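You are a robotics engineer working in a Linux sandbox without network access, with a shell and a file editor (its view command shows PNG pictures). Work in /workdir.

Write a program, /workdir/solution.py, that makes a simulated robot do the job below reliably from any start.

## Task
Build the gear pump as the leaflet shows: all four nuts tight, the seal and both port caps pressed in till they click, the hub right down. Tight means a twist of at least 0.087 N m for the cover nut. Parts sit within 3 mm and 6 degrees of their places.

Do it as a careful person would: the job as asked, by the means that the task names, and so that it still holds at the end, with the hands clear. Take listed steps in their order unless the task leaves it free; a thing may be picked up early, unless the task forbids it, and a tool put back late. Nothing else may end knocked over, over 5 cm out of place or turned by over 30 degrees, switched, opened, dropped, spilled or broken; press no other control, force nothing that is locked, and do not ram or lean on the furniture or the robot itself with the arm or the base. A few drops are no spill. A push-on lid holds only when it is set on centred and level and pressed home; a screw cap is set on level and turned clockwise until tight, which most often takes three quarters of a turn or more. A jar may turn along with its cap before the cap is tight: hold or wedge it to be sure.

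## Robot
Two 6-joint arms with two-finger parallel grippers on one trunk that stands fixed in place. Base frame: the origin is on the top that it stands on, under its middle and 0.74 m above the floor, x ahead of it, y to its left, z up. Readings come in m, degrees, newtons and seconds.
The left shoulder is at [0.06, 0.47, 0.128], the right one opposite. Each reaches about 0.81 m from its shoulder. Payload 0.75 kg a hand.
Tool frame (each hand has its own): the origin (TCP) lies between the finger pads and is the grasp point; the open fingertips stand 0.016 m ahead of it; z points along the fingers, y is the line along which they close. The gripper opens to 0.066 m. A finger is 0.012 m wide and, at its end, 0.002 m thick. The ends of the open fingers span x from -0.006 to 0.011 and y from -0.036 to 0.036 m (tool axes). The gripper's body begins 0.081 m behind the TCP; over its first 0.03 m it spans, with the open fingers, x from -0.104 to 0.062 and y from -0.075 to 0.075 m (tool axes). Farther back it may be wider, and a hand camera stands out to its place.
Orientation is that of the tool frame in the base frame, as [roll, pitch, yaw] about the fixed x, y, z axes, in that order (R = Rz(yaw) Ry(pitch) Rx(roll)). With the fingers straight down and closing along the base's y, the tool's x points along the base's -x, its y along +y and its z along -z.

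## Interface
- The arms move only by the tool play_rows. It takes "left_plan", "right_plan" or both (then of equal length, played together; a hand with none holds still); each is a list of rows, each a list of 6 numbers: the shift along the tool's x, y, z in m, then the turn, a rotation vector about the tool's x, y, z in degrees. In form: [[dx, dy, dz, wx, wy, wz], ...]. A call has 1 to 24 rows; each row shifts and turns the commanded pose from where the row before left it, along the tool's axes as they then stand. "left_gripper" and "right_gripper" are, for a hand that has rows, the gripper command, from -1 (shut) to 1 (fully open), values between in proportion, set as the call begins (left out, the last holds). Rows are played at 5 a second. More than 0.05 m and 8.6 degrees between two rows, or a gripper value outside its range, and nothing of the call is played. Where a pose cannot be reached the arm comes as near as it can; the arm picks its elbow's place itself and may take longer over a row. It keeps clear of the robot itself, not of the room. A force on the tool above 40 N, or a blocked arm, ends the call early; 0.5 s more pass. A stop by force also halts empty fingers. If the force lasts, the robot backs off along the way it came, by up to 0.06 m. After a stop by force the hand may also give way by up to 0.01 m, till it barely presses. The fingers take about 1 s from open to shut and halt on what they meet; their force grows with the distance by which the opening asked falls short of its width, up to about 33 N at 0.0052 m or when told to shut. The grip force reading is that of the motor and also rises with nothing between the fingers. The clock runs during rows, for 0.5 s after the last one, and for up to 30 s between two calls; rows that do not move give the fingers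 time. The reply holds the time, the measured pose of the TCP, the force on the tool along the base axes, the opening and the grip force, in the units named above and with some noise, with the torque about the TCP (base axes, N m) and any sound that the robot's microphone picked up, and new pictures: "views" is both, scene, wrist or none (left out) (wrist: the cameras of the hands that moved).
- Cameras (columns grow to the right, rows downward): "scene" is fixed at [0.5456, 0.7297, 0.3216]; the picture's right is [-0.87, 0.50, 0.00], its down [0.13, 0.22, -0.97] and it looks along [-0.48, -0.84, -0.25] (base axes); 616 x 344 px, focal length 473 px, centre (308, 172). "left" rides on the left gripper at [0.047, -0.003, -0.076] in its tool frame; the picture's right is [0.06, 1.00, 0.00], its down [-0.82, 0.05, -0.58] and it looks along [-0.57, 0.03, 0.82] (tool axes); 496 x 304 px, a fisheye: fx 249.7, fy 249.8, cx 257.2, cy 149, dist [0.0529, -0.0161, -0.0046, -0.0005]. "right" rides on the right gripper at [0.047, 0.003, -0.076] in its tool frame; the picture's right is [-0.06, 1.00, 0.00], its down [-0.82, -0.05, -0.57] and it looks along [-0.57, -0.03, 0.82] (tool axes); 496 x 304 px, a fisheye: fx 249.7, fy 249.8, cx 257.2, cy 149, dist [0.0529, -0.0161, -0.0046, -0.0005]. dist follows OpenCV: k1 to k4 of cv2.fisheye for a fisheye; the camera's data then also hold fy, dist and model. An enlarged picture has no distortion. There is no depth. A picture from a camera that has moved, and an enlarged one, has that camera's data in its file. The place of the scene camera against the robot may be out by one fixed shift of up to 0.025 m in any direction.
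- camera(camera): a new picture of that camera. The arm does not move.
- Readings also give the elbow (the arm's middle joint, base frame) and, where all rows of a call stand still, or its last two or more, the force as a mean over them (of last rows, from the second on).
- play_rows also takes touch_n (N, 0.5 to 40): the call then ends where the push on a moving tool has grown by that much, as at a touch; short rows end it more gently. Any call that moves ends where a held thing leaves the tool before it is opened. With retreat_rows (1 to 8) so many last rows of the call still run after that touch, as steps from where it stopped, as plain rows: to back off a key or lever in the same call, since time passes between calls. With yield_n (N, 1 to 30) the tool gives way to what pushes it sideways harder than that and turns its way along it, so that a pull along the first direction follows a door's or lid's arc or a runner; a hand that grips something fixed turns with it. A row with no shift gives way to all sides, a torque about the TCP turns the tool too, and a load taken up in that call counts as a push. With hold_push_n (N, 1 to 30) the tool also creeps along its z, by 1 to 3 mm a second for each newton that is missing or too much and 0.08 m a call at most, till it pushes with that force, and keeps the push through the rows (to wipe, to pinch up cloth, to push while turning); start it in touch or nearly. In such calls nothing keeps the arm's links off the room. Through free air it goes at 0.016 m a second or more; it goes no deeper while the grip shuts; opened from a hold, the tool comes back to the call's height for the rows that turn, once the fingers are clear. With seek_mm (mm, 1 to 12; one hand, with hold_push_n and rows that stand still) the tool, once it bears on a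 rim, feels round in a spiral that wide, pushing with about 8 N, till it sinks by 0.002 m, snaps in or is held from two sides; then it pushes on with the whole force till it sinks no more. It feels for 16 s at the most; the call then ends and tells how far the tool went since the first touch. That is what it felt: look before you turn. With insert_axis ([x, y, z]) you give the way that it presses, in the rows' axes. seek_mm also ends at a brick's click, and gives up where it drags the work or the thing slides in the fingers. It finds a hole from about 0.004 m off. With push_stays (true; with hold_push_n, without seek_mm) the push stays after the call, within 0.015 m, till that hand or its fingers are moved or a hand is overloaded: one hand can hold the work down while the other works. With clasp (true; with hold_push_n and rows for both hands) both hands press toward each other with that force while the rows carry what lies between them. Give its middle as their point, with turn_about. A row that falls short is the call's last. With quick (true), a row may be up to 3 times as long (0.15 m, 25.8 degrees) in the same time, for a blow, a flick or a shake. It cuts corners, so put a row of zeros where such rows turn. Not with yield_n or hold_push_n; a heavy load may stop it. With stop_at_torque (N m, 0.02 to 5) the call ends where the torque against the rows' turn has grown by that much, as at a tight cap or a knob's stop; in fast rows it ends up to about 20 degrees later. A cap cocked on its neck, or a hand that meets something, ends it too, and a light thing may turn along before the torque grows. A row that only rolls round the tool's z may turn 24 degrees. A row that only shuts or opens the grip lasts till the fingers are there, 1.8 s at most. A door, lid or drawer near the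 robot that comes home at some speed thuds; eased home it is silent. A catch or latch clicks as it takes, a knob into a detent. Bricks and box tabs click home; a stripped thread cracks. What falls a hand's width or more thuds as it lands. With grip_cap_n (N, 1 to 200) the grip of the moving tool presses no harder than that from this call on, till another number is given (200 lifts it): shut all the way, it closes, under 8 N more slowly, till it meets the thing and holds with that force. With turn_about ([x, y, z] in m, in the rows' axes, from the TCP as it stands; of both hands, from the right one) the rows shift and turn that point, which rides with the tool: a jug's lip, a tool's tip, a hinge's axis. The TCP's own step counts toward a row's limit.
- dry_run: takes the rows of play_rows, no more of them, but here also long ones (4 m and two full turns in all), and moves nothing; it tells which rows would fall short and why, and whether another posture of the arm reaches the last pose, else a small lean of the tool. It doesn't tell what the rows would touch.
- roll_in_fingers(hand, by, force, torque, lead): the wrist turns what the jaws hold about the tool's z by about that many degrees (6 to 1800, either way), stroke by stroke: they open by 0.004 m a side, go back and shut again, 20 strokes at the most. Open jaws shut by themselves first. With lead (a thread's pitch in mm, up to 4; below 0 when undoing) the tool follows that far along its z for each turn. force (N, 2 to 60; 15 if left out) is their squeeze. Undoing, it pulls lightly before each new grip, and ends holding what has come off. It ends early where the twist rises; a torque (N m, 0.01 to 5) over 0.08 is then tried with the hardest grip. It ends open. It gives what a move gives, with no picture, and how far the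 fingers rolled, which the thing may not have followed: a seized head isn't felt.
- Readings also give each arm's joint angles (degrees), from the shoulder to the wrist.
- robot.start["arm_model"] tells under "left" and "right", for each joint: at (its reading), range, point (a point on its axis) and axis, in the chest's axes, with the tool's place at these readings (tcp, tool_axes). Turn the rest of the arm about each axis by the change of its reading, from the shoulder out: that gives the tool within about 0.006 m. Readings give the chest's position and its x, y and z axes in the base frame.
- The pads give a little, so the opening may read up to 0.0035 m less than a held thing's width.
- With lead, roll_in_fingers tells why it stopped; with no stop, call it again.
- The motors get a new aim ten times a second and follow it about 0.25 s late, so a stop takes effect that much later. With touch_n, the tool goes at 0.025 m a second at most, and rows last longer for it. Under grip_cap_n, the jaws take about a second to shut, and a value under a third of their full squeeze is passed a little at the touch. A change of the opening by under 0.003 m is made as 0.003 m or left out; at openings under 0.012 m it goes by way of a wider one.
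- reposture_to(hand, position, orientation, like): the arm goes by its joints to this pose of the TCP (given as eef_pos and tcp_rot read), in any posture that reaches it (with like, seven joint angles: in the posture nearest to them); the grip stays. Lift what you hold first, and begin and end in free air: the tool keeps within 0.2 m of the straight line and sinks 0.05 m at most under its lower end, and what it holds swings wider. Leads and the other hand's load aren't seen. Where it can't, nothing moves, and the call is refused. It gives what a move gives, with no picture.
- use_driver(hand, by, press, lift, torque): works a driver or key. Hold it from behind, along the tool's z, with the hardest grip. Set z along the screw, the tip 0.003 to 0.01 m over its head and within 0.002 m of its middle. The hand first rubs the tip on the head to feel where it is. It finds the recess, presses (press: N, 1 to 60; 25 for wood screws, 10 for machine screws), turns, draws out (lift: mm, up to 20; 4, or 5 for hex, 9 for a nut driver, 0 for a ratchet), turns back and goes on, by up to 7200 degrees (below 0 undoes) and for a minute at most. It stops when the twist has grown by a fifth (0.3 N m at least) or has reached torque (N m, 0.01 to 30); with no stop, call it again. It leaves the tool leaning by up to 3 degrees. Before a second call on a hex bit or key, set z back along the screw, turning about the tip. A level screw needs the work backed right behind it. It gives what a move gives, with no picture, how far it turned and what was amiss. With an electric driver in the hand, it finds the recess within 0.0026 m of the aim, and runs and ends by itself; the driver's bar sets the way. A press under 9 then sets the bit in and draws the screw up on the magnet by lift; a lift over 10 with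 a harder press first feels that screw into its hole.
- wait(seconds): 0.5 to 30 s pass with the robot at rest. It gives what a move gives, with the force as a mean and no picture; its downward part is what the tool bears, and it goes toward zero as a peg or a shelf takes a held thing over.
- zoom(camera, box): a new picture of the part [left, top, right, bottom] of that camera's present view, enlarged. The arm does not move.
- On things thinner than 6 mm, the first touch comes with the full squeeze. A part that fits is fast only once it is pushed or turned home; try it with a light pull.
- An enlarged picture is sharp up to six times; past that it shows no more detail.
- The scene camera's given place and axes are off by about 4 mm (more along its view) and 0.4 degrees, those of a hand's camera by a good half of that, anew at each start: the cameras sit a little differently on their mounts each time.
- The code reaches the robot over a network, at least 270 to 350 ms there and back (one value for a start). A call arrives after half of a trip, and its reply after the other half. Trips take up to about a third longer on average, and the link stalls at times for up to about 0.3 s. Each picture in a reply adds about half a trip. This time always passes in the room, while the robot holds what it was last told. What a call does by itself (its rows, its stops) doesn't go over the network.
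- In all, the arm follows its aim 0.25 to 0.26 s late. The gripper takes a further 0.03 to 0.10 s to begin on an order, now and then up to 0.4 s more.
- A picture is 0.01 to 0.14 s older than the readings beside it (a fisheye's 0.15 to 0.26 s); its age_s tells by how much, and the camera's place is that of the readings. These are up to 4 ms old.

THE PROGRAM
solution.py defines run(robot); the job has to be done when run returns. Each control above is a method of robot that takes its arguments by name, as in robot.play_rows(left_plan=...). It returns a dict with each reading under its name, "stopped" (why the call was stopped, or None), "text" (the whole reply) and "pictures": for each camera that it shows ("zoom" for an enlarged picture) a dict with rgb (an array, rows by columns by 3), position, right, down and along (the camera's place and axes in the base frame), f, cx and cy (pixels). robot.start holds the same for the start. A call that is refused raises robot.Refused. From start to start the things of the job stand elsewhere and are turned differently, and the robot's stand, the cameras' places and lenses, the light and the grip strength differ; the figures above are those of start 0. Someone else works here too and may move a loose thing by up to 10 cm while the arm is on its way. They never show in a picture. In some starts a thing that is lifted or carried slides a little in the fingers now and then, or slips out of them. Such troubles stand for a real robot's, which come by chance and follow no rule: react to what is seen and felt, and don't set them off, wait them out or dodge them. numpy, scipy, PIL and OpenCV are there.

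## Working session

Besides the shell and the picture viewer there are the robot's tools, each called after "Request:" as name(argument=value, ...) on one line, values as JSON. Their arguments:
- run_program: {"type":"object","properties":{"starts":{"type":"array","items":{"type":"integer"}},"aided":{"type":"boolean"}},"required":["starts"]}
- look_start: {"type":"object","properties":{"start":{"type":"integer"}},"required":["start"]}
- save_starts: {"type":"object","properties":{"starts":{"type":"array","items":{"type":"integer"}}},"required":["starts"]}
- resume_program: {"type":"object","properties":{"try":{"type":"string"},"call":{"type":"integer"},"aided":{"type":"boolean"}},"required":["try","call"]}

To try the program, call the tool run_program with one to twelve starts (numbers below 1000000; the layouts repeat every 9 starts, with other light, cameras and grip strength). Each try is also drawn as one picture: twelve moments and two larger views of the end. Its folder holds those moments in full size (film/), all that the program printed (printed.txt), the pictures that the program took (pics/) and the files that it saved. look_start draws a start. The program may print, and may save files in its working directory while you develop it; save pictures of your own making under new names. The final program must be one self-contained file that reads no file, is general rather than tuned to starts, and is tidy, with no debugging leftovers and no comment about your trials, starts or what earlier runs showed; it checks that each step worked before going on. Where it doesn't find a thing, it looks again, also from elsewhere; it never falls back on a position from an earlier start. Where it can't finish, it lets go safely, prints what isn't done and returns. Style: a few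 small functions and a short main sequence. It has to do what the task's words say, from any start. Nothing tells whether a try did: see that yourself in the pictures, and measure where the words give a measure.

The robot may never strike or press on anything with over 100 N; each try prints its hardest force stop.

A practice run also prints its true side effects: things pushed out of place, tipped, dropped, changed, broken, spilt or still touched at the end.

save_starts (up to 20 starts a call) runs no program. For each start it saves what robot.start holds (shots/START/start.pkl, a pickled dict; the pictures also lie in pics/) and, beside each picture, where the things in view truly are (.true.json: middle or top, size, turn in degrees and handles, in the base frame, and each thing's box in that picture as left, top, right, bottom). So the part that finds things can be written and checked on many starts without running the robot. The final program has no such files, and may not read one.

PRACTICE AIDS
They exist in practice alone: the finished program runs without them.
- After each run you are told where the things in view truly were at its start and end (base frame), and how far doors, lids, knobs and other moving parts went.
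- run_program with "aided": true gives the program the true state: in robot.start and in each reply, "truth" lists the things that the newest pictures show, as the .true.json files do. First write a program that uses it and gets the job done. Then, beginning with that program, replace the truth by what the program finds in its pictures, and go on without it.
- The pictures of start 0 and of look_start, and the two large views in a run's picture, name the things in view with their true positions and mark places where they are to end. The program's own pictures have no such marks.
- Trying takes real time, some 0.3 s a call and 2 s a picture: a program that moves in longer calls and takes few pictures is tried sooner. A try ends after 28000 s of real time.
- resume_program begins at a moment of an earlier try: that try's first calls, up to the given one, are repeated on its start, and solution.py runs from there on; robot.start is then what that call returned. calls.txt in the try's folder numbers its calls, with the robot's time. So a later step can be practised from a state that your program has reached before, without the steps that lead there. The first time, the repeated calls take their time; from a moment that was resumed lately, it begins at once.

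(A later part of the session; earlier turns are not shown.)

```bash
cd /workdir; cat src/30_view* src/40_arm* src/50_survey*
```

```text
# ---------------------------------------------------------------- seeing

def sample(image, pixels):
    pixels = pixels.astype(np.float32)
    return cv2.remap(image, pixels[..., 0], pixels[..., 1], cv2.INTER_LINEAR)


def gradients(rgb, blur):
    """The colour gradient's tensor, the level of its noise, and the edges' directions as doubled angles."""
    smooth = cv2.GaussianBlur(16 * np.sqrt(rgb.astype(np.float32)), (0, 0), blur)
    gx, gy = cv2.Sobel(smooth, -1, 1, 0) / 8, cv2.Sobel(smooth, -1, 0, 1) / 8
    xx, xy, yy = (gx * gx).sum(2), (2 * gx * gy).sum(2), (gy * gy).sum(2)
    noise = 1.5 + 4 * float(np.median(xx + yy))
    return np.dstack([xx, xy, yy]), noise, np.dstack([xx - yy, xy]) / (xx + yy + noise)[..., None]


class View:
    """An enlarged picture from a hand's camera, with the camera's pose and what stands in its way."""

    def __init__(self, picture, q, hand, screens):
        self.rgb, self.q, self.hand, self.screens = picture["rgb"], q, hand, list(screens)
        self.tool = self.camera = np.eye(4)
        self.focal, self.centre = picture["f"], np.array([picture["cx"], picture["cy"]]) - 0.5
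        self.tensor, self.noise, self.field = gradients(self.rgb, np.clip(self.focal / 900, 0.8, 1.6))

    def project(self, place, points):
        seen = apply(inv(self.camera) @ place, points)
        return self.focal * seen[..., :2] / seen[..., 2:].clip(min=1) + self.centre

    def scale(self, place):
        """Pixels per mm at that place."""
        return self.focal / max((inv(self.camera) @ place)[2, 3], 30)

    def shows(self, place, points):
        pixels = self.project(place, points)
        keep = ((pixels > 3) & (pixels < np.array(self.rgb.shape[1::-1]) - 4)).all(1)
        for screen, at in [(self.hand, self.tool), *self.screens]:
            keep[keep] = ~screen.hides(apply(inv(at), self.camera[:3, 3]), apply(inv(at) @ place, points[keep]))
        return keep

    def visible(self, shape, place):
        rows = shape.samples(apply(inv(place), self.camera[:3, 3]))
        return rows[self.shows(place, rows[:, :3])]

    def normals(self, place, rows):
        pixels = self.project(place, rows[:, :3])
        along = self.project(place, rows[:, :3] + 0.1 * rows[:, 3:]) - pixels
        return pixels, along[:, ::-1] * (1, -1) / (norm(along, axis=1)[:, None] + 1e-9)

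    def support(self, shape, place):
        """How well the picture bears out the shape at that place: about 0 for not at all, up to 1."""
        rows = self.visible(shape, place)
        if len(rows) < 12:
            return 0.0
        pixels, normal = self.normals(place, rows)
        return float((sample(self.field, pixels[None])[0] * doubled(normal)).sum(1).mean())

    def offsets(self, pixels, normal, width):
        """How far along each normal the picture's edges lie, and how much that counts."""
        steps = np.arange(-2.5 * width - 1, 2.5 * width + 1.01, 0.5)
        tensor = sample(self.tensor, pixels[:, None] + steps[:, None] * normal[:, None])
        across = (tensor * np.c_[normal[:, 0] ** 2, normal.prod(1), normal[:, 1] ** 2][:, None]).sum(2)
        strength = ((2 * across - tensor[..., 0] - tensor[..., 2]).clip(min=0)
                    / (tensor[..., 0] + tensor[..., 2] + self.noise))[:, 1:-1]
        ridge = cv2.blur(np.sqrt(across.clip(min=0)), (3, 1))
        before, here, after = ridge[:, :-2], ridge[:, 1:-1], ridge[:, 2:]
        peak = (here > before) & (here >= after)
        where = steps[1:-1] + peak * 0.25 * (before - after) / (before - 2 * here + after - 1e-9)
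        weight = peak * strength * here ** 0.5 * np.exp(-0.5 * (where / width) ** 2)
        total = weight.sum(1) + 1e-9
        return (weight * where).sum(1) / total, total / (total + 0.7)

    def fit(self, shape, place, spread, slack=1.0, about=None):
        """Fits the shape to the edges within slack mm, and gives its place and the picture's information matrix.

        The spread says how far each of the six numbers may be off, in the shape's own frame or in that of about.
        """
        about = place if about is None else about
        inside = inv(about) @ place
        shift, prior = np.zeros(6), np.diag(1 / np.square(spread, dtype=float))
        information = np.zeros((6, 6))
        for width in np.r_[np.geomspace(max(slack * self.scale(place), 1.2), 1.0, 9), 1.0, 1.0, 1.0]:
            now = about @ pose(*shift)
            rows = self.visible(shape, now @ inside)
            if len(rows) < 12:
                break
            pixels, normal = self.normals(now @ inside, rows)
            offset, weight = self.offsets(pixels, normal, width)
            slopes = np.stack([((self.project(now @ pose(*step) @ inside, rows[:, :3]) - pixels) * normal).sum(1) / 0.01
                               for step in 0.01 * np.eye(6)], 1)
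            weighted = slopes.T * weight / (width ** 2 + 3)
            information = weighted @ slopes
            shift += np.linalg.solve(information + prior, weighted @ offset - prior @ shift)
        return about @ pose(*shift) @ inside, information

    def search(self, shape, guesses, spread, reach, about=None, count=4):
        """Slides each guess by up to reach mm, fits the likeliest, and gives the best one's support and place.

        The guesses slide in the level plane, or in the x-y plane of about.
        """
        step = max(reach / 12, 0.4)
        blurred = cv2.GaussianBlur(self.field, (0, 0), max(0.6 * step * self.scale(guesses[0]), 0.5))
        ticks = np.arange(-reach, reach + 0.01, step)
        shifts = np.array([(x, y, 0) for x in ticks for y in ticks]) @ (np.eye(3) if about is None else about[:3, :3].T)
        leads = []
        for guess in guesses:
            rows = self.visible(shape, guess)
            if len(rows) >= 12:
                rows = rows[np.unique(np.linspace(0, len(rows) - 1, 160).astype(int))]
                pixels = self.project(np.eye(4), shifts[:, None] + apply(guess, rows[:, :3]))
                score = (sample(blurred, pixels) * doubled(self.normals(guess, rows)[1])).sum(2).mean(1)
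                leads.append((score.max(), pose(*shifts[score.argmax()]) @ guess))
        places = [self.fit(shape, place, spread, 2 * step, about)[0] for _, place in sorted(leads, key=first)[-count:]]
        return max([(self.support(shape, place), place) for place in places], key=first, default=(0.0, guesses[0]))


def doubled(normal):
    return np.c_[normal[:, 0] ** 2 - normal[:, 1] ** 2, 2 * normal[:, 0] * normal[:, 1]]


def sweep(views, shape, height, centre, reach, count=3):
    """The likeliest places of a shape that rests level at that height, within reach of the centre."""
    cell = shape.cell
    ticks = np.arange(-reach - shape.radius, reach + shape.radius, cell)
    grid = np.dstack([*np.meshgrid(ticks + centre[0], ticks + centre[1]), np.full((len(ticks),) * 2, height + shape.face)])
    total, weights = 0, 1e-9
    for view in views:
        shown = view.shows(np.eye(4), grid.reshape(-1, 3)).reshape(grid.shape[:2])
        nearness = 316 / norm(grid - view.camera[:3, 3], axis=2)
        weight = cv2.erode(shown.astype(np.float32), np.ones((5, 5))) * nearness ** 4
        smooth = cv2.GaussianBlur(view.rgb, (0, 0), max(0.4 * cell * view.scale(pose(*centre[:2], height)), 0.3))
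        total = total + shape.features(sample(smooth, view.project(np.eye(4), grid))) * weight[..., None]
        weights = weights + weight
    layers = [cv2.GaussianBlur(layer, (0, 0), 0.8) for layer in np.float32(total.transpose(2, 0, 1) / weights)]
    half = int(shape.radius / cell) + 2
    best, turns = np.full(grid.shape[:2], -1.0), np.zeros(grid.shape[:2])
    for turn in np.arange(0, max(shape.period, 1), 4):
        points, values = shape.template(turn)
        kernel = np.zeros((2 * half + 1, 2 * half + 1, len(layers)), np.float32)
        np.add.at(kernel, tuple(np.rint(points.T[1::-1] / cell).astype(int) + half), values)
        score = sum(cv2.filter2D(layer, -1, kernel[..., k], borderType=cv2.BORDER_CONSTANT)
                    for k, layer in enumerate(layers))
        turns[score > best] = turn
        best = np.maximum(best, score)
    found = []
    for _ in range(count):
        spot = np.unravel_index(best.argmax(), best.shape)
        found.append((best[spot], pose(*grid[spot][:2], height, wz=turns[spot])))
        best[norm(grid - grid[spot], axis=2) < 0.6 * shape.radius] = -1
    return found


# ---------------------------------------------------------------- moving

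SAFE_Z = 120.0
STIFFNESS = np.array([0.75, 5.3, 4.3, 0.2, 1.2, 0.2])
LAG = np.array([[-0.3, -1.7, -0.9, 0.1, 0.0, -0.3], [0.3, -0.35, -0.3, 0.1, 0.0, 0.35]])
RUN_UP = np.array([0.6, 0.8, 1.0, 0.0, -1.8, 1.5])
JOINTS = [0, 1, 3, 4, 5, 6]


def downward(x, y, z, azimuth, lean=0):
    """The tool pointing down with its fingertips at that point, its x axis at that azimuth, and leaning that way."""
    return pose(x, y, z, wz=azimuth) @ pose(wy=lean) @ pose(z=TIP, wx=180)


def rows_between(tools):
    return [(unpose(inv(a) @ b) / [1000, 1000, 1000, 1, 1, 1]).tolist() for a, b in zip(tools, tools[1:])]


class Arm:
    """One arm. Its readings are corrected by a calibration, and its commands allow for the joints' lag."""

    def __init__(self, robot, side):
        self.robot, self.side = robot, side
        self.sign = 1 if side == "left" else -1
        self.facing = 90 * self.sign
        start = robot.start
        model, chest = start["arm_model"][side], frame(start["chest axes"], start["chest position"])
        self.q = self.goal = self.aim = self.rest = np.array(model["at"])[JOINTS]
        self.limits = np.array(model["range"])[JOINTS]
        self.pivots = apply(chest, np.array(model["point"])[JOINTS] * 1000)
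        self.axes = np.array(model["axis"])[JOINTS] @ chest[:3, :3].T
        self.axes /= norm(self.axes, axis=1)[:, None]
        self.rest_tool = chest @ frame(model["tool_axes"], model["tcp"])
        self.lens = {key: value for key, value in start["pictures"][side].items() if key != "rgb"}
        camera = frame([self.lens[axis] for axis in ("right", "down", "along")], self.lens["position"])
        self.given_mount = self.mount = inv(self.rest_tool) @ camera
        self.offset, self.lift = np.zeros(6), 0.0
        self.way, self.trim = np.full(6, 0.5), np.zeros(6)
        self.sightings, self.places = [], {}
        self.command, self.clicked, self.turned = 1.0, False, 0
        self.part = self.held = self.last_seen = None
        self.bumps = []
        self.read(start)

    def forward(self, q):
        """The tool's pose at these joint angles, and its change with each of them."""
        chain, axes, pivots = np.eye(4), [], []
        for axis, pivot, angle in zip(self.axes, self.pivots, q - self.rest):
            axes.append(chain[:3, :3] @ axis)
            pivots.append(apply(chain, pivot))
            chain = chain @ pose(*pivot, *axis * angle) @ pose(*-pivot)
        tool = chain @ self.rest_tool
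        return tool, np.vstack([np.radians(np.cross(axes, tool[:3, 3] - pivots)).T, np.transpose(axes)])

    def inverse(self, tool, q):
        q = np.array(q, float)
        for _ in range(40):
            now, slopes = self.forward(q)
            step = np.linalg.lstsq(slopes, np.r_[tool[:3, 3] - now[:3, 3], unpose(tool @ inv(now))[3:]], rcond=1e-4)[0]
            q += step / max(1, abs(step).max() / 25)
            if abs(step).max() < 1e-3:
                break
        q[5] = wrap(q[5])
        return q

    def joints_for(self, tool):
        return self.inverse(pose(z=-self.lift) @ tool, self.q + self.offset) - self.offset

    def true_pose(self, q):
        return pose(z=self.lift) @ self.forward(q + self.offset)[0]

    @property
    def tool(self):
        return self.true_pose(self.q)

    def lag(self, q):
        """How far the command has to lead each joint, going the way it last went."""
        reach = norm((self.forward(q)[0][:3, 3] - self.pivots[1])[:2])
        return (LAG[0] + self.way * (LAG[1] - LAG[0])) * [1, reach / 490, 1, 1, 1, 1] + self.trim

    def read(self, reply):
        self.reply = reply
        turn = Rotation.from_euler("xyz", reply[f"{self.side}_tcp_rot"], degrees=True).as_matrix()
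        angles = np.array(reply[f"{self.side}_joint angles"])[JOINTS]
        self.q = self.inverse(frame(turn.T, reply[f"{self.side}_eef_pos"]), angles)
        self.opening = 1000 * reply[f"{self.side}_gripper_width"]

    def resync(self):
        """Makes the robot's own command a known one again, where the tool now is."""
        self.goal, self.way = self.q, np.full(6, 0.5)
        self.aim = self.q + self.lag(self.q)
        tool = self.forward(self.aim)[0]
        try:
            self.read(self.robot.reposture_to(
                hand=self.side, position=(tool[:3, 3] / 1000).tolist(), like=np.insert(self.aim, 2, 0).tolist(),
                orientation=Rotation.from_matrix(tool[:3, :3]).as_euler("xyz", degrees=True).tolist()))
        except self.robot.Refused:
            self.aim = self.q

    def send(self, rows, opening=None, **options):
        if opening is not None:
            self.command = float(np.clip(2 * opening / OPEN - 1, -1, 1))
        self.read(self.robot.play_rows(**{f"{self.side}_plan": rows, f"{self.side}_gripper": self.command}, **options))
        heard = self.reply.get("heard", "")
        self.clicked = "snap" in heard or self.clicked and "pop" not in heard
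        reason = self.reply["stopped"] or "out of reach" in self.reply["text"] and "out of reach"
        if reason or self.lost():
            self.resync()
            if self.lost():
                reason, self.last_seen, self.part = f"the {self.part.name} slipped out", self.tool @ self.held, None
            raise Trouble(f"the {self.side} arm had to stop: {reason}")

    def lost(self):
        return self.part is not None and self.opening < self.part.width - 4.5

    def play(self, aims, opening=None):
        """Plays one row to each of these commanded joint angles, and more to the first if a push has to ease off."""
        aims = [*np.linspace(self.aim, aims[0], 2 + int(abs(aims[0] - self.aim).sum() / 4))[1:-1], *aims]
        for start in range(0, len(aims), 24):
            self.send(rows_between([self.forward(q)[0] for q in [self.aim, *aims[start:start + 24]]]), opening)
            self.aim = aims[start:start + 24][-1]

    def grip(self, opening, force=200):
        self.send([[0] * 6], opening, grip_cap_n=force)

    def roll(self, by):
        """Turns the last joint alone, clockwise as seen from behind the hand."""
        count = int(np.ceil(abs(by) / 23))
        self.send([[0, 0, 0, 0, 0, by / count]] * count + [[0] * 6])
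        change = np.r_[np.zeros(5), by * np.sign(self.axes[5] @ self.rest_tool[:3, 2])]
        self.aim, self.goal = self.aim + change, self.goal + change

    def course(self, end, pace):
        """The commands that take the tool on a straight line to these joint angles, easing in and out."""
        start, self.goal = self.goal, end
        self.way = np.where(abs(end - start) > 0.15, end > start, self.way)
        a, b = self.forward(start)[0], self.forward(end)[0]
        turn = max(norm(unpose(inv(a) @ b)[3:]), abs(end[5] - start[5]) + abs(end[0] - start[0]))
        count = int(np.ceil(1.35 * max(norm(b[:3, 3] - a[:3, 3]) / pace, turn / 8))) + 1
        time = np.arange(1, count + 1) / count
        aims = []
        for share in time - 0.3 * np.sin(2 * np.pi * time) / (2 * np.pi):
            q = start + share * (end - start)
            tool = self.forward(q)[0]
            tool[:3, 3] = a[:3, 3] + share * (b[:3, 3] - a[:3, 3])
            q = self.inverse(tool, q)
            aims.append(q + self.lag(q))
        return aims

    def move(self, *tools, pace=30.0, push=0.0, opening=None):
        """Goes through these poses at pace mm a row, and at the last presses down with push newtons."""
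        aims = [aim for tool in tools for aim in self.course(self.joints_for(tool), pace)]
        give = np.degrees(self.forward(self.goal)[1][2]) / 1000 / STIFFNESS
        aims += [aims[-1] - force * give for force in np.linspace(0, push, 1 + int(push / 3))]
        self.play(aims, opening)

    def miss(self, tool):
        """How far the fingertips, or the foot of what they hold, are from their place at this pose."""
        return apply(self.tool - tool, self.held[:3, 3] if self.part else (0, 0, TIP))

    def reading(self, name):
        """The upward part of a force or a torque."""
        return self.reply[f"{self.side}_{name}"][2]

    def placing(self, seat, height=0.0):
        """The tool's pose that puts the held part that high above the seat."""
        return seat @ pose(z=height) @ inv(self.held)

    def height_over(self, seat):
        return (inv(seat) @ self.tool @ self.held)[2, 3]

    def arrive(self, tool, tolerance=0.7):
        """Comes down to the pose with every joint moving the same way each time, till it is met closely."""
        goal, trim = self.joints_for(tool), self.trim
        for attempt in range(6):
            aims = self.course(goal - RUN_UP, 15) + self.course(goal, 2.5)
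            self.play(aims + aims[-1:])
            if norm(self.miss(tool) * (1, 1, 0.5)) < tolerance * (1 + attempt / 5):
                return
            self.trim = self.trim + 0.6 * (goal - self.q).clip(-0.8, 0.8)
        if norm(self.miss(tool)) > 3:
            self.trim = trim

    def route(self, tool):
        """The poses that lead up, across in front of the trunk and down to that one."""
        height = SAFE_Z + (max(self.held[2, 3], TIP) if self.part else TIP)
        here, there = [pose(z=max(height - end[2, 3], 0)) @ end for end in (self.tool, tool)]
        stops = [here] if here[2, 3] > self.tool[2, 3] + 1 else []
        back, front = sorted((here, there), key=lambda end: end[0, 3])
        if back[0, 3] < 100 and front[0, 3] - back[0, 3] > 40:
            stops.append(pose(x=0.8 * (front[0, 3] - back[0, 3])) @ back)
        if there[2, 3] > tool[2, 3] + 1:
            stops.append(there)
        return [*stops, tool]

    def travel(self, tool, opening=None):
        self.move(*self.route(tool), opening=opening)

    def reaches(self, tools, room):
        """Whether the arm gets through these poses, with that much room round the last, without meeting the robot."""
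        tools = [*tools, *(pose(x, y) @ tools[-1] for x, y in four(room, room))]
        aims = np.array([self.joints_for(tool) for tool in tools])
        if (aims < self.limits[:, 0] + 4).any() or (aims > self.limits[:, 1] - 4).any() or (aims[:, 4] < 12).any():
            return False
        rows = rows_between([self.forward(q)[0] for q in [self.aim, *aims]])
        return "short" not in self.robot.dry_run(**{f"{self.side}_plan": rows})["text"]

    def bench(self, x, y):
        """The bench's height there, going by the nearest fixed thing."""
        shape = min(self.places, key=lambda shape: norm(self.places[shape][:2, 3] - (x, y)))
        return self.places[shape][2, 3] - (FIXTURE_Z if shape is FIXTURE else 0)

    def look(self, place, radius, screens=()):
        """An enlarged picture of what lies within radius mm of that place."""
        seen = inv(self.tool @ self.mount) @ place[:, 3]
        half = min(radius / seen[2], 0.7)
        corners = np.array([seen[:2] / seen[2] + np.multiply(side, half) for side in four(1, 1)])
        lens = self.lens
        matrix = np.array([[lens["f"], 0, lens["cx"]], [0, lens["fy"], lens["cy"]], [0, 0, 1]])
        pixels = cv2.fisheye.distortPoints(corners[None], matrix, np.array(lens["dist"], float))[0]
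        low, high = np.sort(pixels, 0)[1].clip(0, (470, 280)), np.sort(pixels, 0)[2].clip(24, (496, 304))
        picture = self.robot.zoom(camera=self.side, box=[int(v) for v in (*low, *high)])["pictures"]["zoom"]
        return self.update(View(picture, self.q, fingers(self.opening)[1], screens))

    def update(self, view):
        """Places a view's camera by the present calibration."""
        view.tool = self.true_pose(view.q)
        view.camera = view.tool @ self.mount
        return view

    def note(self, view, shape, place, information):
        """Keeps a sighting of a fixed thing (of the fingers, if the shape is None) and calibrates anew."""
        variance = inv(information + 1e-4 * np.eye(6)) + np.diag(np.square([0.15, 0.15, 0.2, 0.12, 0.12, 0.08]))
        self.sightings.append((view.q, shape, inv(view.camera) @ place, np.linalg.cholesky(inv(variance)).T))
        if shape:
            self.places.setdefault(shape, level(place))
        self.calibrate()

    def calibrate(self):
        """Finds the joints' offsets, the camera's mount and the fixed things' places that explain all sightings."""
        things = list(self.places)
        heights = [FIXTURE_Z if shape is FIXTURE else 0 for shape in things]

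        def misfit(x):
            self.offset, self.mount, self.lift = x[:6], self.given_mount @ pose(*x[6:12]), x[12]
            spots = x[13:].reshape(-1, 4)
            self.places = {shape: pose(*spot[:3], wz=spot[3]) for shape, spot in zip(things, spots)}
            rows = [x[:13] / np.repeat([3, 2.5, 0.3, 4], [6, 3, 3, 1]), (spots[:, 2] - heights) / 2.5]
            for q, shape, seen, weight in self.sightings:
                expected = inv(self.true_pose(q)) @ self.places[shape] if shape else np.eye(4)
                rows.append(weight @ unpose(inv(self.mount @ seen) @ expected))
            return np.concatenate(rows)

        guess = [self.offset, unpose(inv(self.given_mount) @ self.mount), [self.lift]]
        x = np.concatenate(guess + [[*place[:3, 3], yaw(place)] for place in self.places.values()])
        for _ in range(2):
            rest = misfit(x)
            slopes = np.stack([misfit(x + step) - rest for step in 0.01 * np.eye(len(x))], 1) / 0.01
            step = np.zeros(len(x))
            for robust in (0, 0.25, 0.25, 0.25):
                weighted = slopes.T / np.sqrt(1 + robust * (rest + slopes @ step) ** 2)
                step = -np.linalg.solve(weighted @ slopes, weighted @ rest)
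            x = x + step
        self.misfit = misfit(x)


# ---------------------------------------------------------------- finding the fixed things

LOOSE = [6, 6, 6, 4, 4, 4]
BENCH = [(140, 280), (140, 120), (140, -20), (20, 200), (20, 70), (280, 230), (280, 70), (20, 280), (230, -80)]
TRAYS = {"left": [NUT_TRAY], "right": [GEAR_TRAY, CAP_TRAY]}


def look_down(arm, x, y, radius=230):
    """A picture of the bench round that spot, from high up."""
    arm.travel(downward(np.clip(x, 140, 300), arm.sign * np.clip(arm.sign * y + 50, 30, 330), 220, arm.facing), OPEN)
    return arm.look(pose(x, y), radius)


def find_fingers(arm, views):
    for view in views:
        shape, bare = fingers(arm.opening)[0], view.hand
        arm.update(view).hand = shape
        place, information = view.fit(shape, view.tool, [4, 4, 4, 0.2, 0.2, 0.2], 4)
        if view.support(shape, place) > 0.75:
            arm.note(view, None, place, information)
        view.hand = bare
    return any(shape is None for _, shape, _, _ in arm.sightings)


def find_fixture(arm, views):
    """Finds the fixture with the arm still uncalibrated, and calibrates on it from close by."""
    fits = []
    for view in views:
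        for _, guess in sweep([arm.update(view)], FIXTURE, FIXTURE_Z, view.tool[:2, 3], 200, 2):
            guesses = variants(guess, range(-6, 7, 2), (-8, 0, 8))
            fits.append((*view.search(FIXTURE, guesses, [9, 9, 12, 5, 5, 5], 15), view))
    support, place, view = max(fits, key=first)
    if support < 0.5:
        return False
    arm.note(view, FIXTURE, *view.fit(FIXTURE, place @ pose(wz=wrap(yaw(place), 180) - yaw(place)), LOOSE))
    arm.travel(downward(*arm.places[FIXTURE][:2, 3], SAFE_Z, arm.facing - 40) @ pose(x=25))
    for turn, height in (-40, 82), (40, 78), (0, 78), (0, 40):
        arm.arrive(arm.places[FIXTURE] @ downward(0, 0, height, arm.facing + turn) @ pose(x=20), 3)
        view = arm.look(arm.places[FIXTURE], 90)
        support, place = view.search(FIXTURE, variants(arm.places[FIXTURE], range(-4, 5, 2), (-4, 0, 4)), LOOSE, 10)
        if support < 0.5:
            return False
        arm.note(view, FIXTURE, *view.fit(FIXTURE, place, LOOSE))
    return True


def find_tray(arm, shape, views):
    """Looks from close by where the tray seems to be, and keeps its place if it is there with its contents."""
    for _, guess in sweep([arm.update(view) for view in views], shape, 0, (130, 170 * arm.sign), 230, 3):
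        x, y = guess[:2, 3]
        tool = downward(x, y + arm.sign * (shape.radius - 35), SAFE_Z + 0.3 * shape.radius, arm.facing)
        arm.travel(pose(z=8) @ tool)
        arm.arrive(tool, 3)
        view = arm.look(guess, shape.radius + 25)
        support, place = view.search(shape, variants(guess, np.arange(-4.5, 5, 1.5), (-4, 0, 4)), LOOSE, 10, count=8)
        contents, place = max(((np.mean([view.support(thing, way @ slot) for thing, slot in SLOTS[shape]]), way)
                               for way in variants(place, (0, 180))), key=first)
        if support > 0.5 and contents > 0.2:
            arm.note(view, shape, *view.fit(shape, place, LOOSE))
            return True
    return False


def survey(arm):
    """Calibrates the arm, and finds the fixture and the trays that it serves."""
    arm.resync()
    views, wanted = [], TRAYS[arm.side]
    for spots in BENCH[:3], BENCH[3:]:
        views += [look_down(arm, x, arm.sign * y) for x, y in spots]
        if find_fingers(arm, views[-len(spots):]) and find_fixture(arm, views):
            wanted = [shape for shape in wanted if not find_tray(arm, shape, views)]
            if not wanted:
                return
    raise Trouble(f"the {arm.side} camera found no fixture or no tray")
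```

```bash
cd /workdir; cat src/60_pick*
```

```text
# ---------------------------------------------------------------- finding and taking the parts

ROUND = range(0, 360, 15)


@dataclass(eq=False)
class Part:
    """A kind of part, with its width between the fingers and the height of their tips above its foot."""
    name: str
    shape: Shape
    width: float
    tips: float
    sure: float             # the support at which a picture is taken to show it
    grips: tuple = ROUND    # the directions that the tool's x may take in the part's frame
    leans: tuple = (0, -14, 14, -26, 26)
    rests: tuple = (0,)     # the heights above the bench at which it may be found
    pad: float = 3.0        # where along the tool's x it is held
    play: float = 0.0       # by how much it is turned when it does not go in
    squeeze: float = 200.0
    hue: int = None         # its strongest colour channel, if it is reddish or blue
    fallen: object = None   # the same thing lying on its side

    @property
    def large(self):
        return self.width > 50


def grasp(part, place, grip, height=0.0):
    """The tool's pose for that turn and lean, or that high above it."""
    return place @ downward(0, 0, part.tips + height, *grip) @ pose(x=-part.pad)


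def look_at(arm, shape, place, margin=12, screens=()):
    return arm.look(place @ pose(z=shape.top / 2), max(shape.radius, shape.top / 2) + margin, screens)


def at_height(view, shape, place, height):
    """The place at that height where the shape's top would show in the same spot of the picture."""
    sight = apply(place, (0, 0, shape.top)) - view.camera[:3, 3]
    return pose(*sight * (height - place[2, 3]) / sight[2]) @ place


def on_fixture(arm, place):
    return norm((place - arm.places[FIXTURE])[:2, 3]) < 60


def coloured(view, part, place):
    """Whether what shows at that place has the part's colour, if it has one."""
    if part.hue is None:
        return True
    colour = np.median(sample(view.rgb, view.project(place, part.shape.edges[None, :, :3] * (0.8, 0.8, 1)))[0], 0)
    return colour[part.hue] > max(1.45 * colour[2 - part.hue], colour[1])


def recognise_slab(view, shape, guess, reach):
    """Finds a layer of the pump, which may lie askew on something, and tells it from the other layers."""
    guesses = variants(guess, np.arange(-6, 7, 1.5), (-3, 0, 3))
    support, place = view.search(shape, guesses, [3, 3, 3, 0.2, 0.2, 8], reach)
    if support < 0.88:
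        tilts = [pose(wy=tilt) for tilt in range(-24, 25, 8)] + [pose(wx=tilt) for tilt in (-15, -7, 7, 15)]
        guesses = [way @ tilt for way in variants(guess, (-3, 0, 3), (-6, 0, 6)) for tilt in tilts]
        askew = view.search(shape, guesses, [3, 3, 5, 6, 6, 4], reach, count=8)
        support, place = askew if askew[0] > support + 0.05 else (support, place)
    rivals = [view.support(rival, way) for rival in (PLATE, CASE, COVER) if rival is not shape
              for way in variants(place, (0, 180), [shape.top - rival.top])]
    return support * (support > max(rivals)), place


def recognise_small(view, shape, guess, reach, heights):
    """Finds an upright part at the height of the guess or at one of the others."""
    heights = [guess[2, 3]] + [height for height in heights if abs(height - guess[2, 3]) > 3]
    turns = range(0, 360, 5) if shape is HUB else (-9, -3, 3, 9) if shape.period else (0,)
    spread = [3, 3, 0.4, 0.2, 0.2, 8]
    support, place = max((view.search(shape, variants(at_height(view, shape, guess, height), turns), spread, reach)
                          for height in heights), key=first)
    if shape is HUB:
        place = max(variants(place, (0, 120, 240)), key=lambda way: view.support(HUB_FLAT, way))
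    return support, place


def recognise_steel(view, shape, guess, reach, heights):
    """Finds a part that lies at one of these heights. Its support is how much greyer it is than its surroundings."""
    found = []
    for height in [guess[2, 3], *heights]:
        _, place = sweep([view], shape, height, at_height(view, shape, guess, height)[:2, 3], reach, 1)[0]
        grey = shape.features(sample(view.rgb, view.project(place, shape.points[None])))[0, :, 0]
        shown = view.shows(place, shape.points)
        inside, outside = (grey[shown & side].sum() / max((shown & side).sum(), 0.7 * side.sum())
                           for side in (shape.inside, ~shape.inside))
        ways = variants(place, range(0, 360, shape.period))
        found.append((inside - outside, max(ways, key=lambda way: way[:3, 0] @ guess[:3, 0])))
    return max(found, key=first)


def recognise(arm, view, part, guess, reach):
    """The support for the part within reach of the guess, and its place."""
    if part.large:
        support, place = recognise_slab(view, part.shape, guess, reach)
    else:
        heights = [] if on_fixture(arm, guess) else np.add(part.rests, arm.bench(*guess[:2, 3]))
        finder = recognise_steel if isinstance(part.shape, Steel) else recognise_small
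        support, place = finder(view, part.shape, guess, reach, heights)
    return support * coloured(view, part, place), place


def spot(arm, view, part, centre, radius):
    """The places where a picture from high up shows the part, the clearest first."""
    floor, leads, places = arm.bench(*centre), [], []
    for rest in part.rests:
        leads += sweep([view], part.shape, floor + rest, centre, radius, 3 if part.large else 6)
    for _, guess in sorted(leads, key=first, reverse=True)[:4 if part.large else 8]:
        support, place = recognise(arm, view, part, guess, 5)
        apart = all(norm((place - other)[:2, 3]) > 8 for _, other in places)
        if support > part.sure and apart and not on_fixture(arm, place):
            places.append((support, place))
    return [place for _, place in sorted(places, key=first, reverse=True)]


def lookouts(arm, part):
    """The middles and radii of the pictures in which to look for the part, the likeliest first."""
    hints = [] if arm.last_seen is None else [arm.last_seen[:2, 3]]
    if part.shape is NUT:
        hints += [apply(arm.places[NUT_TRAY], (10, y, 0))[:2] for y in (-47, 47)]
    if part.width > 25:
        return [(centre, 230) for centre in hints + [(x, arm.sign * y) for x, y in BENCH]]
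    tiles = [np.array([x, arm.sign * y]) for x in range(-10, 360, 120) for y in range(-80, 410, 120)]
    tiles.sort(key=lambda tile: min((norm(tile - hint) for hint in hints), default=0))
    return [(centre, 75) for centre in hints + tiles]


def leads(job, arm, part):
    """Places where the part may be, each with the way it lies. It looks round only as far as it has to."""
    if arm.last_seen is None and job.slots.get(part.shape):
        tray_shape, slot = job.slots[part.shape].pop(0)
        arm.last_seen = arm.places[tray_shape] @ slot
        yield part, arm.last_seen
    for centre, radius in lookouts(arm, part):
        for _ in range(3):
            view, seen = look_down(arm, *centre, radius), False
            for kind in filter(None, (part, part.fallen)):
                for place in spot(arm, view, kind, centre, radius):
                    seen = True
                    yield kind, place
            if not seen:
                break


def rod(place, top, radius):
    """An obstacle: the pose of its top, its half sizes, and the radius by which it reaches beyond them."""
    return place @ pose(z=top), (0, 0), radius


def box(place, top, shape):
    return place @ pose(z=top), shape.edges[:, :2].max(0) - 6, 6


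def gap(points, obstacle):
    """How far those of the points that are no higher than the obstacle stay clear of it."""
    top, half, radius = obstacle
    points = apply(inv(top), points)
    return np.min(norm((abs(points[points[:, 2] < 1, :2]) - half).clip(min=0), axis=1) - radius, initial=9)


def obstacles(job, arm, view, place):
    """What stands near a part, leaving out what it lies on or in."""
    base = arm.places[FIXTURE]
    found = [box(at, -11 if shape is FIXTURE else shape.top, shape) for shape, at in arm.places.items()]
    found += [rod(base @ pose(x, y), STUD_TOP, 4) for x, y in STUDS]
    found += [box(at, shape.top, shape) for shape, at in job.screens(arm)[1:]]
    if NUT_TRAY in arm.places:
        tray_place = arm.places[NUT_TRAY]
        found += [rod(tray_place @ pose(side * x, y), top, radius) for x, y in PEGS for side in (1, -1)
                  for radius, top in ((5.3 - 0.7 * side, 16), (2.7, 23))]
        found += [rod(other, shape.top, shape.radius) for shape, least in ((NUT, 0.7), (FALLEN_NUT, 0.55))
                  for score, other in sweep([view], shape, tray_place[2, 3] + 8, place[:2, 3], 22) if score > least]
    return arm.bumps + [obstacle for obstacle in found if gap([(*place[:2, 3], -20)], obstacle) > 0]


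def clearance(tool, opening, others):
    """The least gap between the hand and these obstacles."""
    corners = np.array([finger(opening, side, up) for side in (1, -1) for up in (*range(0, 20, 2), *range(20, 80, 5))])
    body = [(x, y, -81) for x in np.linspace(-104, 62, 14) for y in np.linspace(-75, 75, 13)]
    points = apply(tool, np.vstack([*np.vstack(np.linspace(corners[:, :2], corners[:, 2:], 7)), body]))
    return min([9.0] + [gap(points, obstacle) for obstacle in others])


def choose_grip(arm, part, place, seat, opening, others):
    """The turn and lean of the tool that suit the part's place and its seat best, of those that the arm can take."""
    options = []
    for grip in ((turn, lean) for turn in part.grips for lean in part.leans):
        swing = abs(wrap(yaw(place) + grip[0] - arm.facing))
        swing += abs(wrap(yaw(seat) + grip[0] - arm.facing, part.shape.period or 1))
        free = clearance(grasp(part, place, grip), opening, others)
        cost = swing + 2.5 * abs(grip[1]) + 80 * max(2.5 - free, 0)
        if free > -5:
            options += [(cost, grip, 7), (cost + 75, grip, 3)]
    return next((grip for _, grip, room in sorted(options)[:80]
                 if arm.reaches(arm.route(grasp(part, place, grip)), room)), None)


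def squared(held, part):
    """The part's place in the fingers once they have centred it and lie flat on it."""
    upright = pose(wx=180) @ held
    lean = np.degrees(np.arctan2(upright[0, 2], upright[2, 2]))
    turn = yaw(pose(wy=-lean) @ upright)
    if part.grips is not ROUND:
        turn = min((-grip for grip in part.grips), key=lambda way: abs(wrap(way - turn)))
    return pose(wx=180) @ pose(upright[0, 3], 0, upright[2, 3], wy=lean) @ pose(wz=turn)


def approach(job, arm, part, guess, seat, opening):
    """Looks at the guess from above, then from close by. Gives the tool's pose for taking the part, and its place."""
    shape, over = part.shape, part.shape.top - part.tips + 3
    grip = choose_grip(arm, part, guess, seat, opening, [])
    if grip is None:
        return None
    arm.travel(grasp(part, guess, grip, over + 22), OPEN)
    view = look_at(arm, shape, guess, 24)
    support, place = recognise(arm, view, part, guess, 10)
    grip = support > part.sure and choose_grip(arm, part, place, seat, opening, obstacles(job, arm, view, place))
    if not grip:
        return None
    arm.move(grasp(part, place, grip, over + 14), opening=opening)
    arm.arrive(grasp(part, place, grip, over), 1.0)
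    support, place = look_at(arm, shape, place).search(shape, [place], [2, 2, 0.4, 0.2, 0.2, 3], 3)
    return (grasp(part, place, grip), place) if support > 0.8 * part.sure else None


def pick(job, arm, part, guess, seat):
    """Takes the part if it is near the guess, in a grip that suits the seat."""
    opening = min(part.width + (7 if 9 < part.width < 11 else 12), OPEN)
    tool, place = approach(job, arm, part, guess, seat, opening) or (None, None)
    if tool is None:
        return False
    arm.last_seen = place
    if part.tips < 0 and place[2, 3] < arm.bench(*place[:2, 3]) + 5:
        tool = pose(z=0.5 - part.tips) @ tool
    arm.move(tool, pace=3)
    if arm.miss(tool)[2] > 2:
        arm.move(tool, push=3)
    if arm.miss(tool)[2] > 2.5 - min(part.tips, 0) / 2:
        arm.bumps += [rod(level(arm.tool @ pose(3.5, side * (opening / 2 + 1), TIP)), 3, 4) for side in (1, -1)]
    else:
        arm.grip(0, part.squeeze)
        if -3.5 < arm.opening - part.width < 1.5:
            arm.part, arm.held, arm.clicked = part, squared(inv(arm.tool) @ place, part), False
            arm.move(pose(z=25) @ tool, pace=4)
            return True
        arm.grip(opening)
    arm.move(pose(z=part.shape.top - part.tips + 5) @ tool, pace=5)
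    return False


def rise(arm):
    arm.move(pose(z=max(SAFE_Z - 5 + TIP - arm.tool[2, 3], 10)) @ arm.true_pose(arm.goal), pace=8)


def let_go(arm):
    width, arm.part = arm.part.width, None
    arm.grip(min(width + 8, OPEN))


def put_down(arm, tool):
    """Lowers what the hand holds to that pose, where it rests on the bench, and leaves it there."""
    arm.travel(pose(z=25) @ tool)
    arm.move(tool, pace=2)
    let_go(arm)
    rise(arm)


def stand_up(arm):
    """Turns a nut that lay on its side over so far that it settles on its end, on the free bench by the fixture."""
    x, y, _ = apply(arm.places[FIXTURE], (52, 97 * arm.sign, 0))
    middle, floor = apply(arm.held, (0, 0, 5)), arm.bench(x, y)
    tool = downward(x, y, 0, 0, 38)
    put_down(arm, pose(*((x, y, floor + 6.5) - apply(tool, middle))) @ tool)
    return pose(x, y, floor)


def fetch(job, arm, part, seat):
    """Finds and takes the part, unless the hand has it. One that lies on its side is stood up first."""
    for _ in range(4):
        if not arm.part and not any(pick(job, arm, kind, guess, seat) for kind, guess in leads(job, arm, part)):
            break
        if arm.part is part:
            return
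        arm.last_seen = stand_up(arm)
    raise Trouble(f"no {part.name} could be found and taken")
```

```bash
cd /workdir; cat src/70_fit* src/80_job*
```

```text
# ---------------------------------------------------------------- fitting the parts

HOPS = [(0, 0, 0), (1, 0, 0), (-1, 0, 0), (0, 0, 1), (0, 0, -1), (0, 1, 0), (0, -1, 0), (1, 1, -1), (-1, -1, 1),
        (1, -1, 1), (-1, 1, -1), (2, 0, 0), (-2, 0, 0), (0, 0, 2), (0, 0, -2)]


@dataclass(eq=False)
class Step:
    """Where a part's foot belongs in the fixture, and how far above that it first meets something and is let go."""
    side: str
    part: Part
    seat: tuple
    mouth: float
    stop: float
    home: object = None     # what is done before it is let go
    finish: object = None   # and after
    hover: float = 5.0      # how far above the mouth it has room to be lined up


def look_in_hand(arm, grasped):
    """Corrects the held part's place in the fingers by a picture: it may have slid or swung between them."""
    shape, pads, fits = arm.part.shape, pose(arm.part.pad, 0, TIP - 4), []
    view = look_at(arm, shape, arm.tool @ grasped, 16)
    for swing in 0, -6, 6, -11, 11, -16, 16:
        for slide in 0, -2.5, 2.5, 5, 7.5:
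            guess = view.tool @ pads @ pose(z=slide, wy=swing) @ inv(pads) @ grasped
            place = view.fit(shape, guess, [0.4, 0.3, 1.2, 0.3, 1.5, 2.5], 0.7, view.tool @ pads)[0]
            shift = norm((inv(view.tool) @ place @ inv(grasped) @ pads - pads)[:3, 3])
            fits.append((view.support(shape, place) - 0.02 * shift - 0.12 * (swing != 0), place))
    arm.held = inv(view.tool) @ max(fits, key=first)[1]


def lower(arm, seat, mouth, stop):
    """Takes the held part down its seat's axis, with a push where it binds. Tells whether it got to the stop."""
    height, pace = max(mouth - 5.5, stop), 1.5
    while True:
        tool = arm.placing(seat, height)
        arm.move(tool, pace=pace)
        entered = arm.height_over(seat) < mouth - 2.5
        if arm.miss(tool)[2] > 2 and (entered or arm.reading("force") < 5):
            arm.move(tool, push=max(13 - arm.miss(tool)[2], 3) if entered else 3)
            arm.move(tool, pace=pace)
        if arm.miss(tool)[2] > 2.5 or height == stop:
            return arm.miss(tool)[2] <= 2.5
        height, pace = max(height - 12, stop), 2.2


def best_turn(arm, seat):
    """The seat turned, within the held part's symmetry, to where the arm is at ease and clear of the robot."""
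    period, facing = arm.part.shape.period or 15, arm.facing + (15 if arm.part.shape is NUT else 0)
    ways = sorted(variants(seat, range(0, 360, period)), key=lambda way: abs(wrap(yaw(arm.placing(way)) - facing)))
    return next((way for way in ways[:1 + 100 // period] if arm.reaches(arm.route(arm.placing(way)), 8)), ways[0])


def insert(arm, step, seat):
    """Feels the held part onto its seat, beside the first aim if need be, and lets it go there."""
    part, grasped, seat = step.part, arm.held, best_turn(arm, seat)
    hover = step.mouth + step.hover
    arm.travel(arm.placing(seat, max(hover + 10, STUD_TOP + 5 - step.seat[2] - part.tips)))
    for along, across, turn in HOPS:
        look_in_hand(arm, grasped)
        aim = pose(*apply(pose(wz=yaw(arm.tool)), (along, across, 0))) @ seat @ pose(wz=turn * part.play)
        arm.arrive(arm.placing(aim, hover))
        if lower(arm, aim, step.mouth, step.stop):
            if step.home:
                step.home(arm, aim)
            return let_go(arm)
        arm.move(arm.placing(aim, hover + 4), pace=4)
    raise Trouble(f"the {part.name} does not go in")


def settle(arm, seat):
    """Sets the part down with a light push."""
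    arm.move(arm.placing(seat), push=6)
    arm.move(arm.placing(seat, arm.height_over(seat)))


def press(arm, part, seat):
    """Presses the part in with a fingertip on either side of its middle, harder each time, till it clicks."""
    tool = downward(*seat[:2, 3], seat[2, 3] + part.shape.top, arm.facing) @ pose(x=-3.5)
    arm.move(pose(z=28) @ tool, pace=4)
    arm.grip(17.3 if part.shape is SEAL else 8)
    arm.arrive(pose(z=21) @ tool)
    height = 6.5
    for force in 9, 14, 19, 24, 29, 33, 33:
        arm.move(pose(z=height) @ tool, pace=1.5, push=force)
        height = arm.miss(tool)[2] - 0.5
        if arm.clicked:
            break
    arm.move(pose(z=height + 5) @ tool, pace=2)
    if not arm.clicked:
        raise Trouble(f"the {part.name} does not click")


def start_thread(arm, seat):
    arm.move(arm.placing(seat, 6), pace=1, push=3)
    arm.roll(wrap(yaw(arm.tool) - 60))
    arm.turned = 0


def screw(arm, part, seat):
    """Runs the nut down with the fingers, half a turn at a time, till it is so tight that it forces them apart."""
    arm.move(downward(*seat[:2, 3], seat[2, 3] + 5.5, 60), pace=2, opening=18)
    arm.way = np.full(6, 0.5)
    arm.play([arm.goal + arm.lag(arm.goal)])
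    idle, twists, width = [0.07], [0], part.width
    for _ in range(20):
        arm.roll(-180)
        arm.grip(0)
        width, end = min(width, arm.opening), arm.turned + 180
        while arm.turned < end:
            by = 180 if arm.turned < 1980 else 30 if twists[-1] < 0.04 else 10 if max(twists[-3:]) < 0.11 else 5
            by = min(by, end - arm.turned)
            arm.turned += by
            arm.roll(by)
            twists.append(arm.reading("wrist_torque") - np.median(idle))
            if twists[-1] > 0.18 or max(twists[-3:]) > 0.08 and arm.opening > width + 0.6:
                arm.roll(-3)
                return arm.grip(18)
            if twists[-1] < 0.04:
                idle.append(arm.reading("wrist_torque"))
        arm.grip(18)
    raise Trouble("the nut does not come tight")


DOWELS = Part("dowel", DOWEL, 8, 32, 0.4, rests=(4, 0))
PLATES = Part("wear plate", PLATE, 56, -3, 0.75, (90, 270), rests=(16, 0), play=0.8, hue=0)
GEAR_CASE = Part("gear case", CASE, 56, 4, 0.75, (90, 270), play=0.8)
DRIVE_GEAR = Part("drive gear", DRIVE, 12, 48, 0.5, rests=(4, 0))
IDLER_GEAR = Part("idler gear", IDLER, 12, 36, 0.5, rests=(4, 0), play=4)
FRONT_COVER = Part("front cover", COVER, 56, 4, 0.75, (90, 270), play=0.8)
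WASHERS = Part("washer", WASHER, 16.7, -2.5, 0.7, rests=(16, 8, 0))
FALLEN_NUTS = Part("nut", FALLEN_NUT, 10.4, 2.5, 0.7, (0, 180), (-27,), (8, 0))
NUTS = Part("nut", NUT, 10, 1.5, 0.8, range(30, 360, 60), (0,), (8, 16.5, 0), pad=0, fallen=FALLEN_NUTS)
RED_PORT_CAP = Part("red cap", RED_CAP, 15.6, 8, 0.45, rests=(10, 14, 0), hue=0)
BLUE_PORT_CAP = Part("blue cap", BLUE_CAP, 17.6, 8, 0.45, rests=(10, 14, 0), hue=2)
SHAFT_SEAL = Part("seal", SEAL, 22, 8.5, 0.7, rests=(12, 18, 0), squeeze=5, hue=0)
COUPLING_HUB = Part("hub", HUB, 29.3, 4, 0.6, play=5)

STEPS = [
    *(Step("right", DOWELS, (x, 0, -14), 14, 1, settle) for x in (DOWEL_X, -DOWEL_X)),
    Step("right", PLATES, (0, 0, 0), STUD_TOP, 4),
    Step("right", GEAR_CASE, (0, 0, 4), STUD_TOP - 4, 0, settle),
    Step("right", DRIVE_GEAR, (0, 0.3 - GEAR_Y, -9), 20, 1, settle, hover=13),
    Step("right", IDLER_GEAR, (0, GEAR_Y - 0.4, -9), 20, 4, hover=13),
    Step("right", PLATES, (0, 0, 24), SHAFT_TOP - 24, 4),
    Step("left", FRONT_COVER, (0, 0, 28), SHAFT_TOP - 28, 0, settle),
    *(Step("left", WASHERS, (x, y, 48), STUD_TOP - 48, 6) for x, y in STUDS),
    *(Step("left", NUTS, (x, y, 51), STUD_TOP - 51, 7, start_thread, screw) for x, y in STUDS),
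    Step("right", RED_PORT_CAP, (-PORT_X, PORT_Y, 43), 5, 4.5, settle, press),
    Step("right", BLUE_PORT_CAP, (PORT_X, PORT_Y, 43), 5, 4.5, settle, press),
    Step("right", SHAFT_SEAL, (0, -GEAR_Y, 40), SHAFT_TOP - 40, 9.5, finish=press),
    Step("left", COUPLING_HUB, (0, -GEAR_Y, 57.3), SHAFT_TOP - 57.3, 1, settle),
]


# ---------------------------------------------------------------- the job

class Job:
    """The arms, what is still in the trays, and what has been fitted (in the fixture's frame)."""

    def __init__(self, robot):
        self.arms = {side: Arm(robot, side) for side in ("left", "right")}
        self.busy, self.fitted, self.slots = None, {}, {}
        for tray_shape, slots in SLOTS.items():
            for shape, slot in slots:
                self.slots.setdefault(shape, []).append((tray_shape, slot))

    def use(self, side):
        """Parks the other arm and gives this one; with no side, parks both."""
        if self.busy and self.busy.side != side:
            self.busy.travel(downward(300, 430 * self.busy.sign, 200, self.busy.facing), OPEN)
        self.busy = self.arms.get(side)
        return self.busy

    def screens(self, arm):
        base = arm.places[FIXTURE]
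        return [(FIXTURE, base)] + [(step.part.shape, base @ place) for step, place in self.fitted.items()]


def look_over(arm, shape, seat, side=0, screens=()):
    arm.travel(downward(*seat[:2, 3], SAFE_Z - 5, arm.facing + side) @ pose(x=10), OPEN)
    return look_at(arm, shape, seat, 20, screens)


def find_seat(job, arm, step):
    """The step's seat as this arm finds it. The idler is turned to mesh with the drive gear, the hub to meet its flat."""
    seat = arm.places[FIXTURE] @ pose(*step.seat)
    if step.part is IDLER_GEAR:
        return seat @ pose(wz=15 - next(yaw(place) for done, place in job.fitted.items() if done.part is DRIVE_GEAR))
    if step.part is COUPLING_HUB:
        guesses = variants(seat, range(-48, 49, 4))
        _, end = look_over(arm, SHAFT_END, seat).search(SHAFT_END, guesses, [0.5, 0.5, 0.5, 0.3, 0.3, 4], 1.6, count=8)
        return pose(*seat[:3, 3], wz=yaw(end))
    return seat


def inspect(job, arm, step, seat, least):
    """Looks at the seat, from a second side if need be. Gives the part's place if it is seen on the seat's axis."""
    shape = step.part.shape
    turns = range(-30, 30, 3) if shape is NUT else range(-15, 16, 3) if shape in (IDLER, DRIVE, HUB) else (0,)
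    for side in 0, 45:
        view = look_over(arm, shape, seat, side, job.screens(arm))
        guesses = variants(seat, turns, np.arange(0, step.mouth + 1, 2))
        support, place = view.search(shape, guesses, [0.5, 0.5, 2, 0.3, 0.3, 4], 0.8)
        if support > least and (place - seat)[2, 3] > -2.5 and coloured(view, step.part, place):
            return place
    return None


def work(job, arm, step, seat, place):
    """Does what is left of the step, given the part's place if it is over the seat. Tells whether all went well."""
    try:
        if place is None:
            fetch(job, arm, step.part, seat)
        elif not step.finish and not pick(job, arm, step.part, place, seat):
            raise Trouble(f"the {step.part.name} sticks above its seat")
        if arm.part:
            insert(arm, step, seat)
        if step.finish:
            step.finish(arm, step.part, seat)
        return True
    except Trouble as trouble:
        print(f"{trouble}; trying again")
        return False


def install(job, step):
    """Does one step till the part is seen to sit on its seat."""
    arm, place = job.use(step.side), None
    seat, arm.last_seen, arm.bumps = find_seat(job, arm, step), None, []
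    for _ in range(5):
        done = work(job, arm, step, seat, place)
        if not arm.part and arm.opening < 14:
            arm.grip(18)
        rise(arm)
        place = None if arm.part else inspect(job, arm, step, seat, 0.35 if done else 0.55)
        if place is not None and (place - seat)[2, 3] < 5.5 and (done or not step.finish):
            job.fitted[step] = inv(arm.places[FIXTURE]) @ pose(*seat[:3, 3], wz=yaw(place))
            return
    raise Trouble(f"the {step.part.name} could not be fitted")


def withdraw(job):
    """Puts back what a hand still holds, and parks the arms."""
    arm = job.busy
    if arm.part:
        put_down(arm, arm.placing(arm.last_seen))
    job.use(None)


def run(robot):
    job = Job(robot)
    try:
        for side in job.arms:
            survey(job.use(side))
        for step in STEPS:
            install(job, step)
    except (Trouble, robot.Refused) as trouble:
        print(f"Stopped: {trouble}. Not fitted:", ", ".join(step.part.name for step in STEPS if step not in job.fitted))
    try:
        withdraw(job)
    except (Trouble, robot.Refused) as trouble:
        print(f"The arm could not be parked: {trouble}")
```

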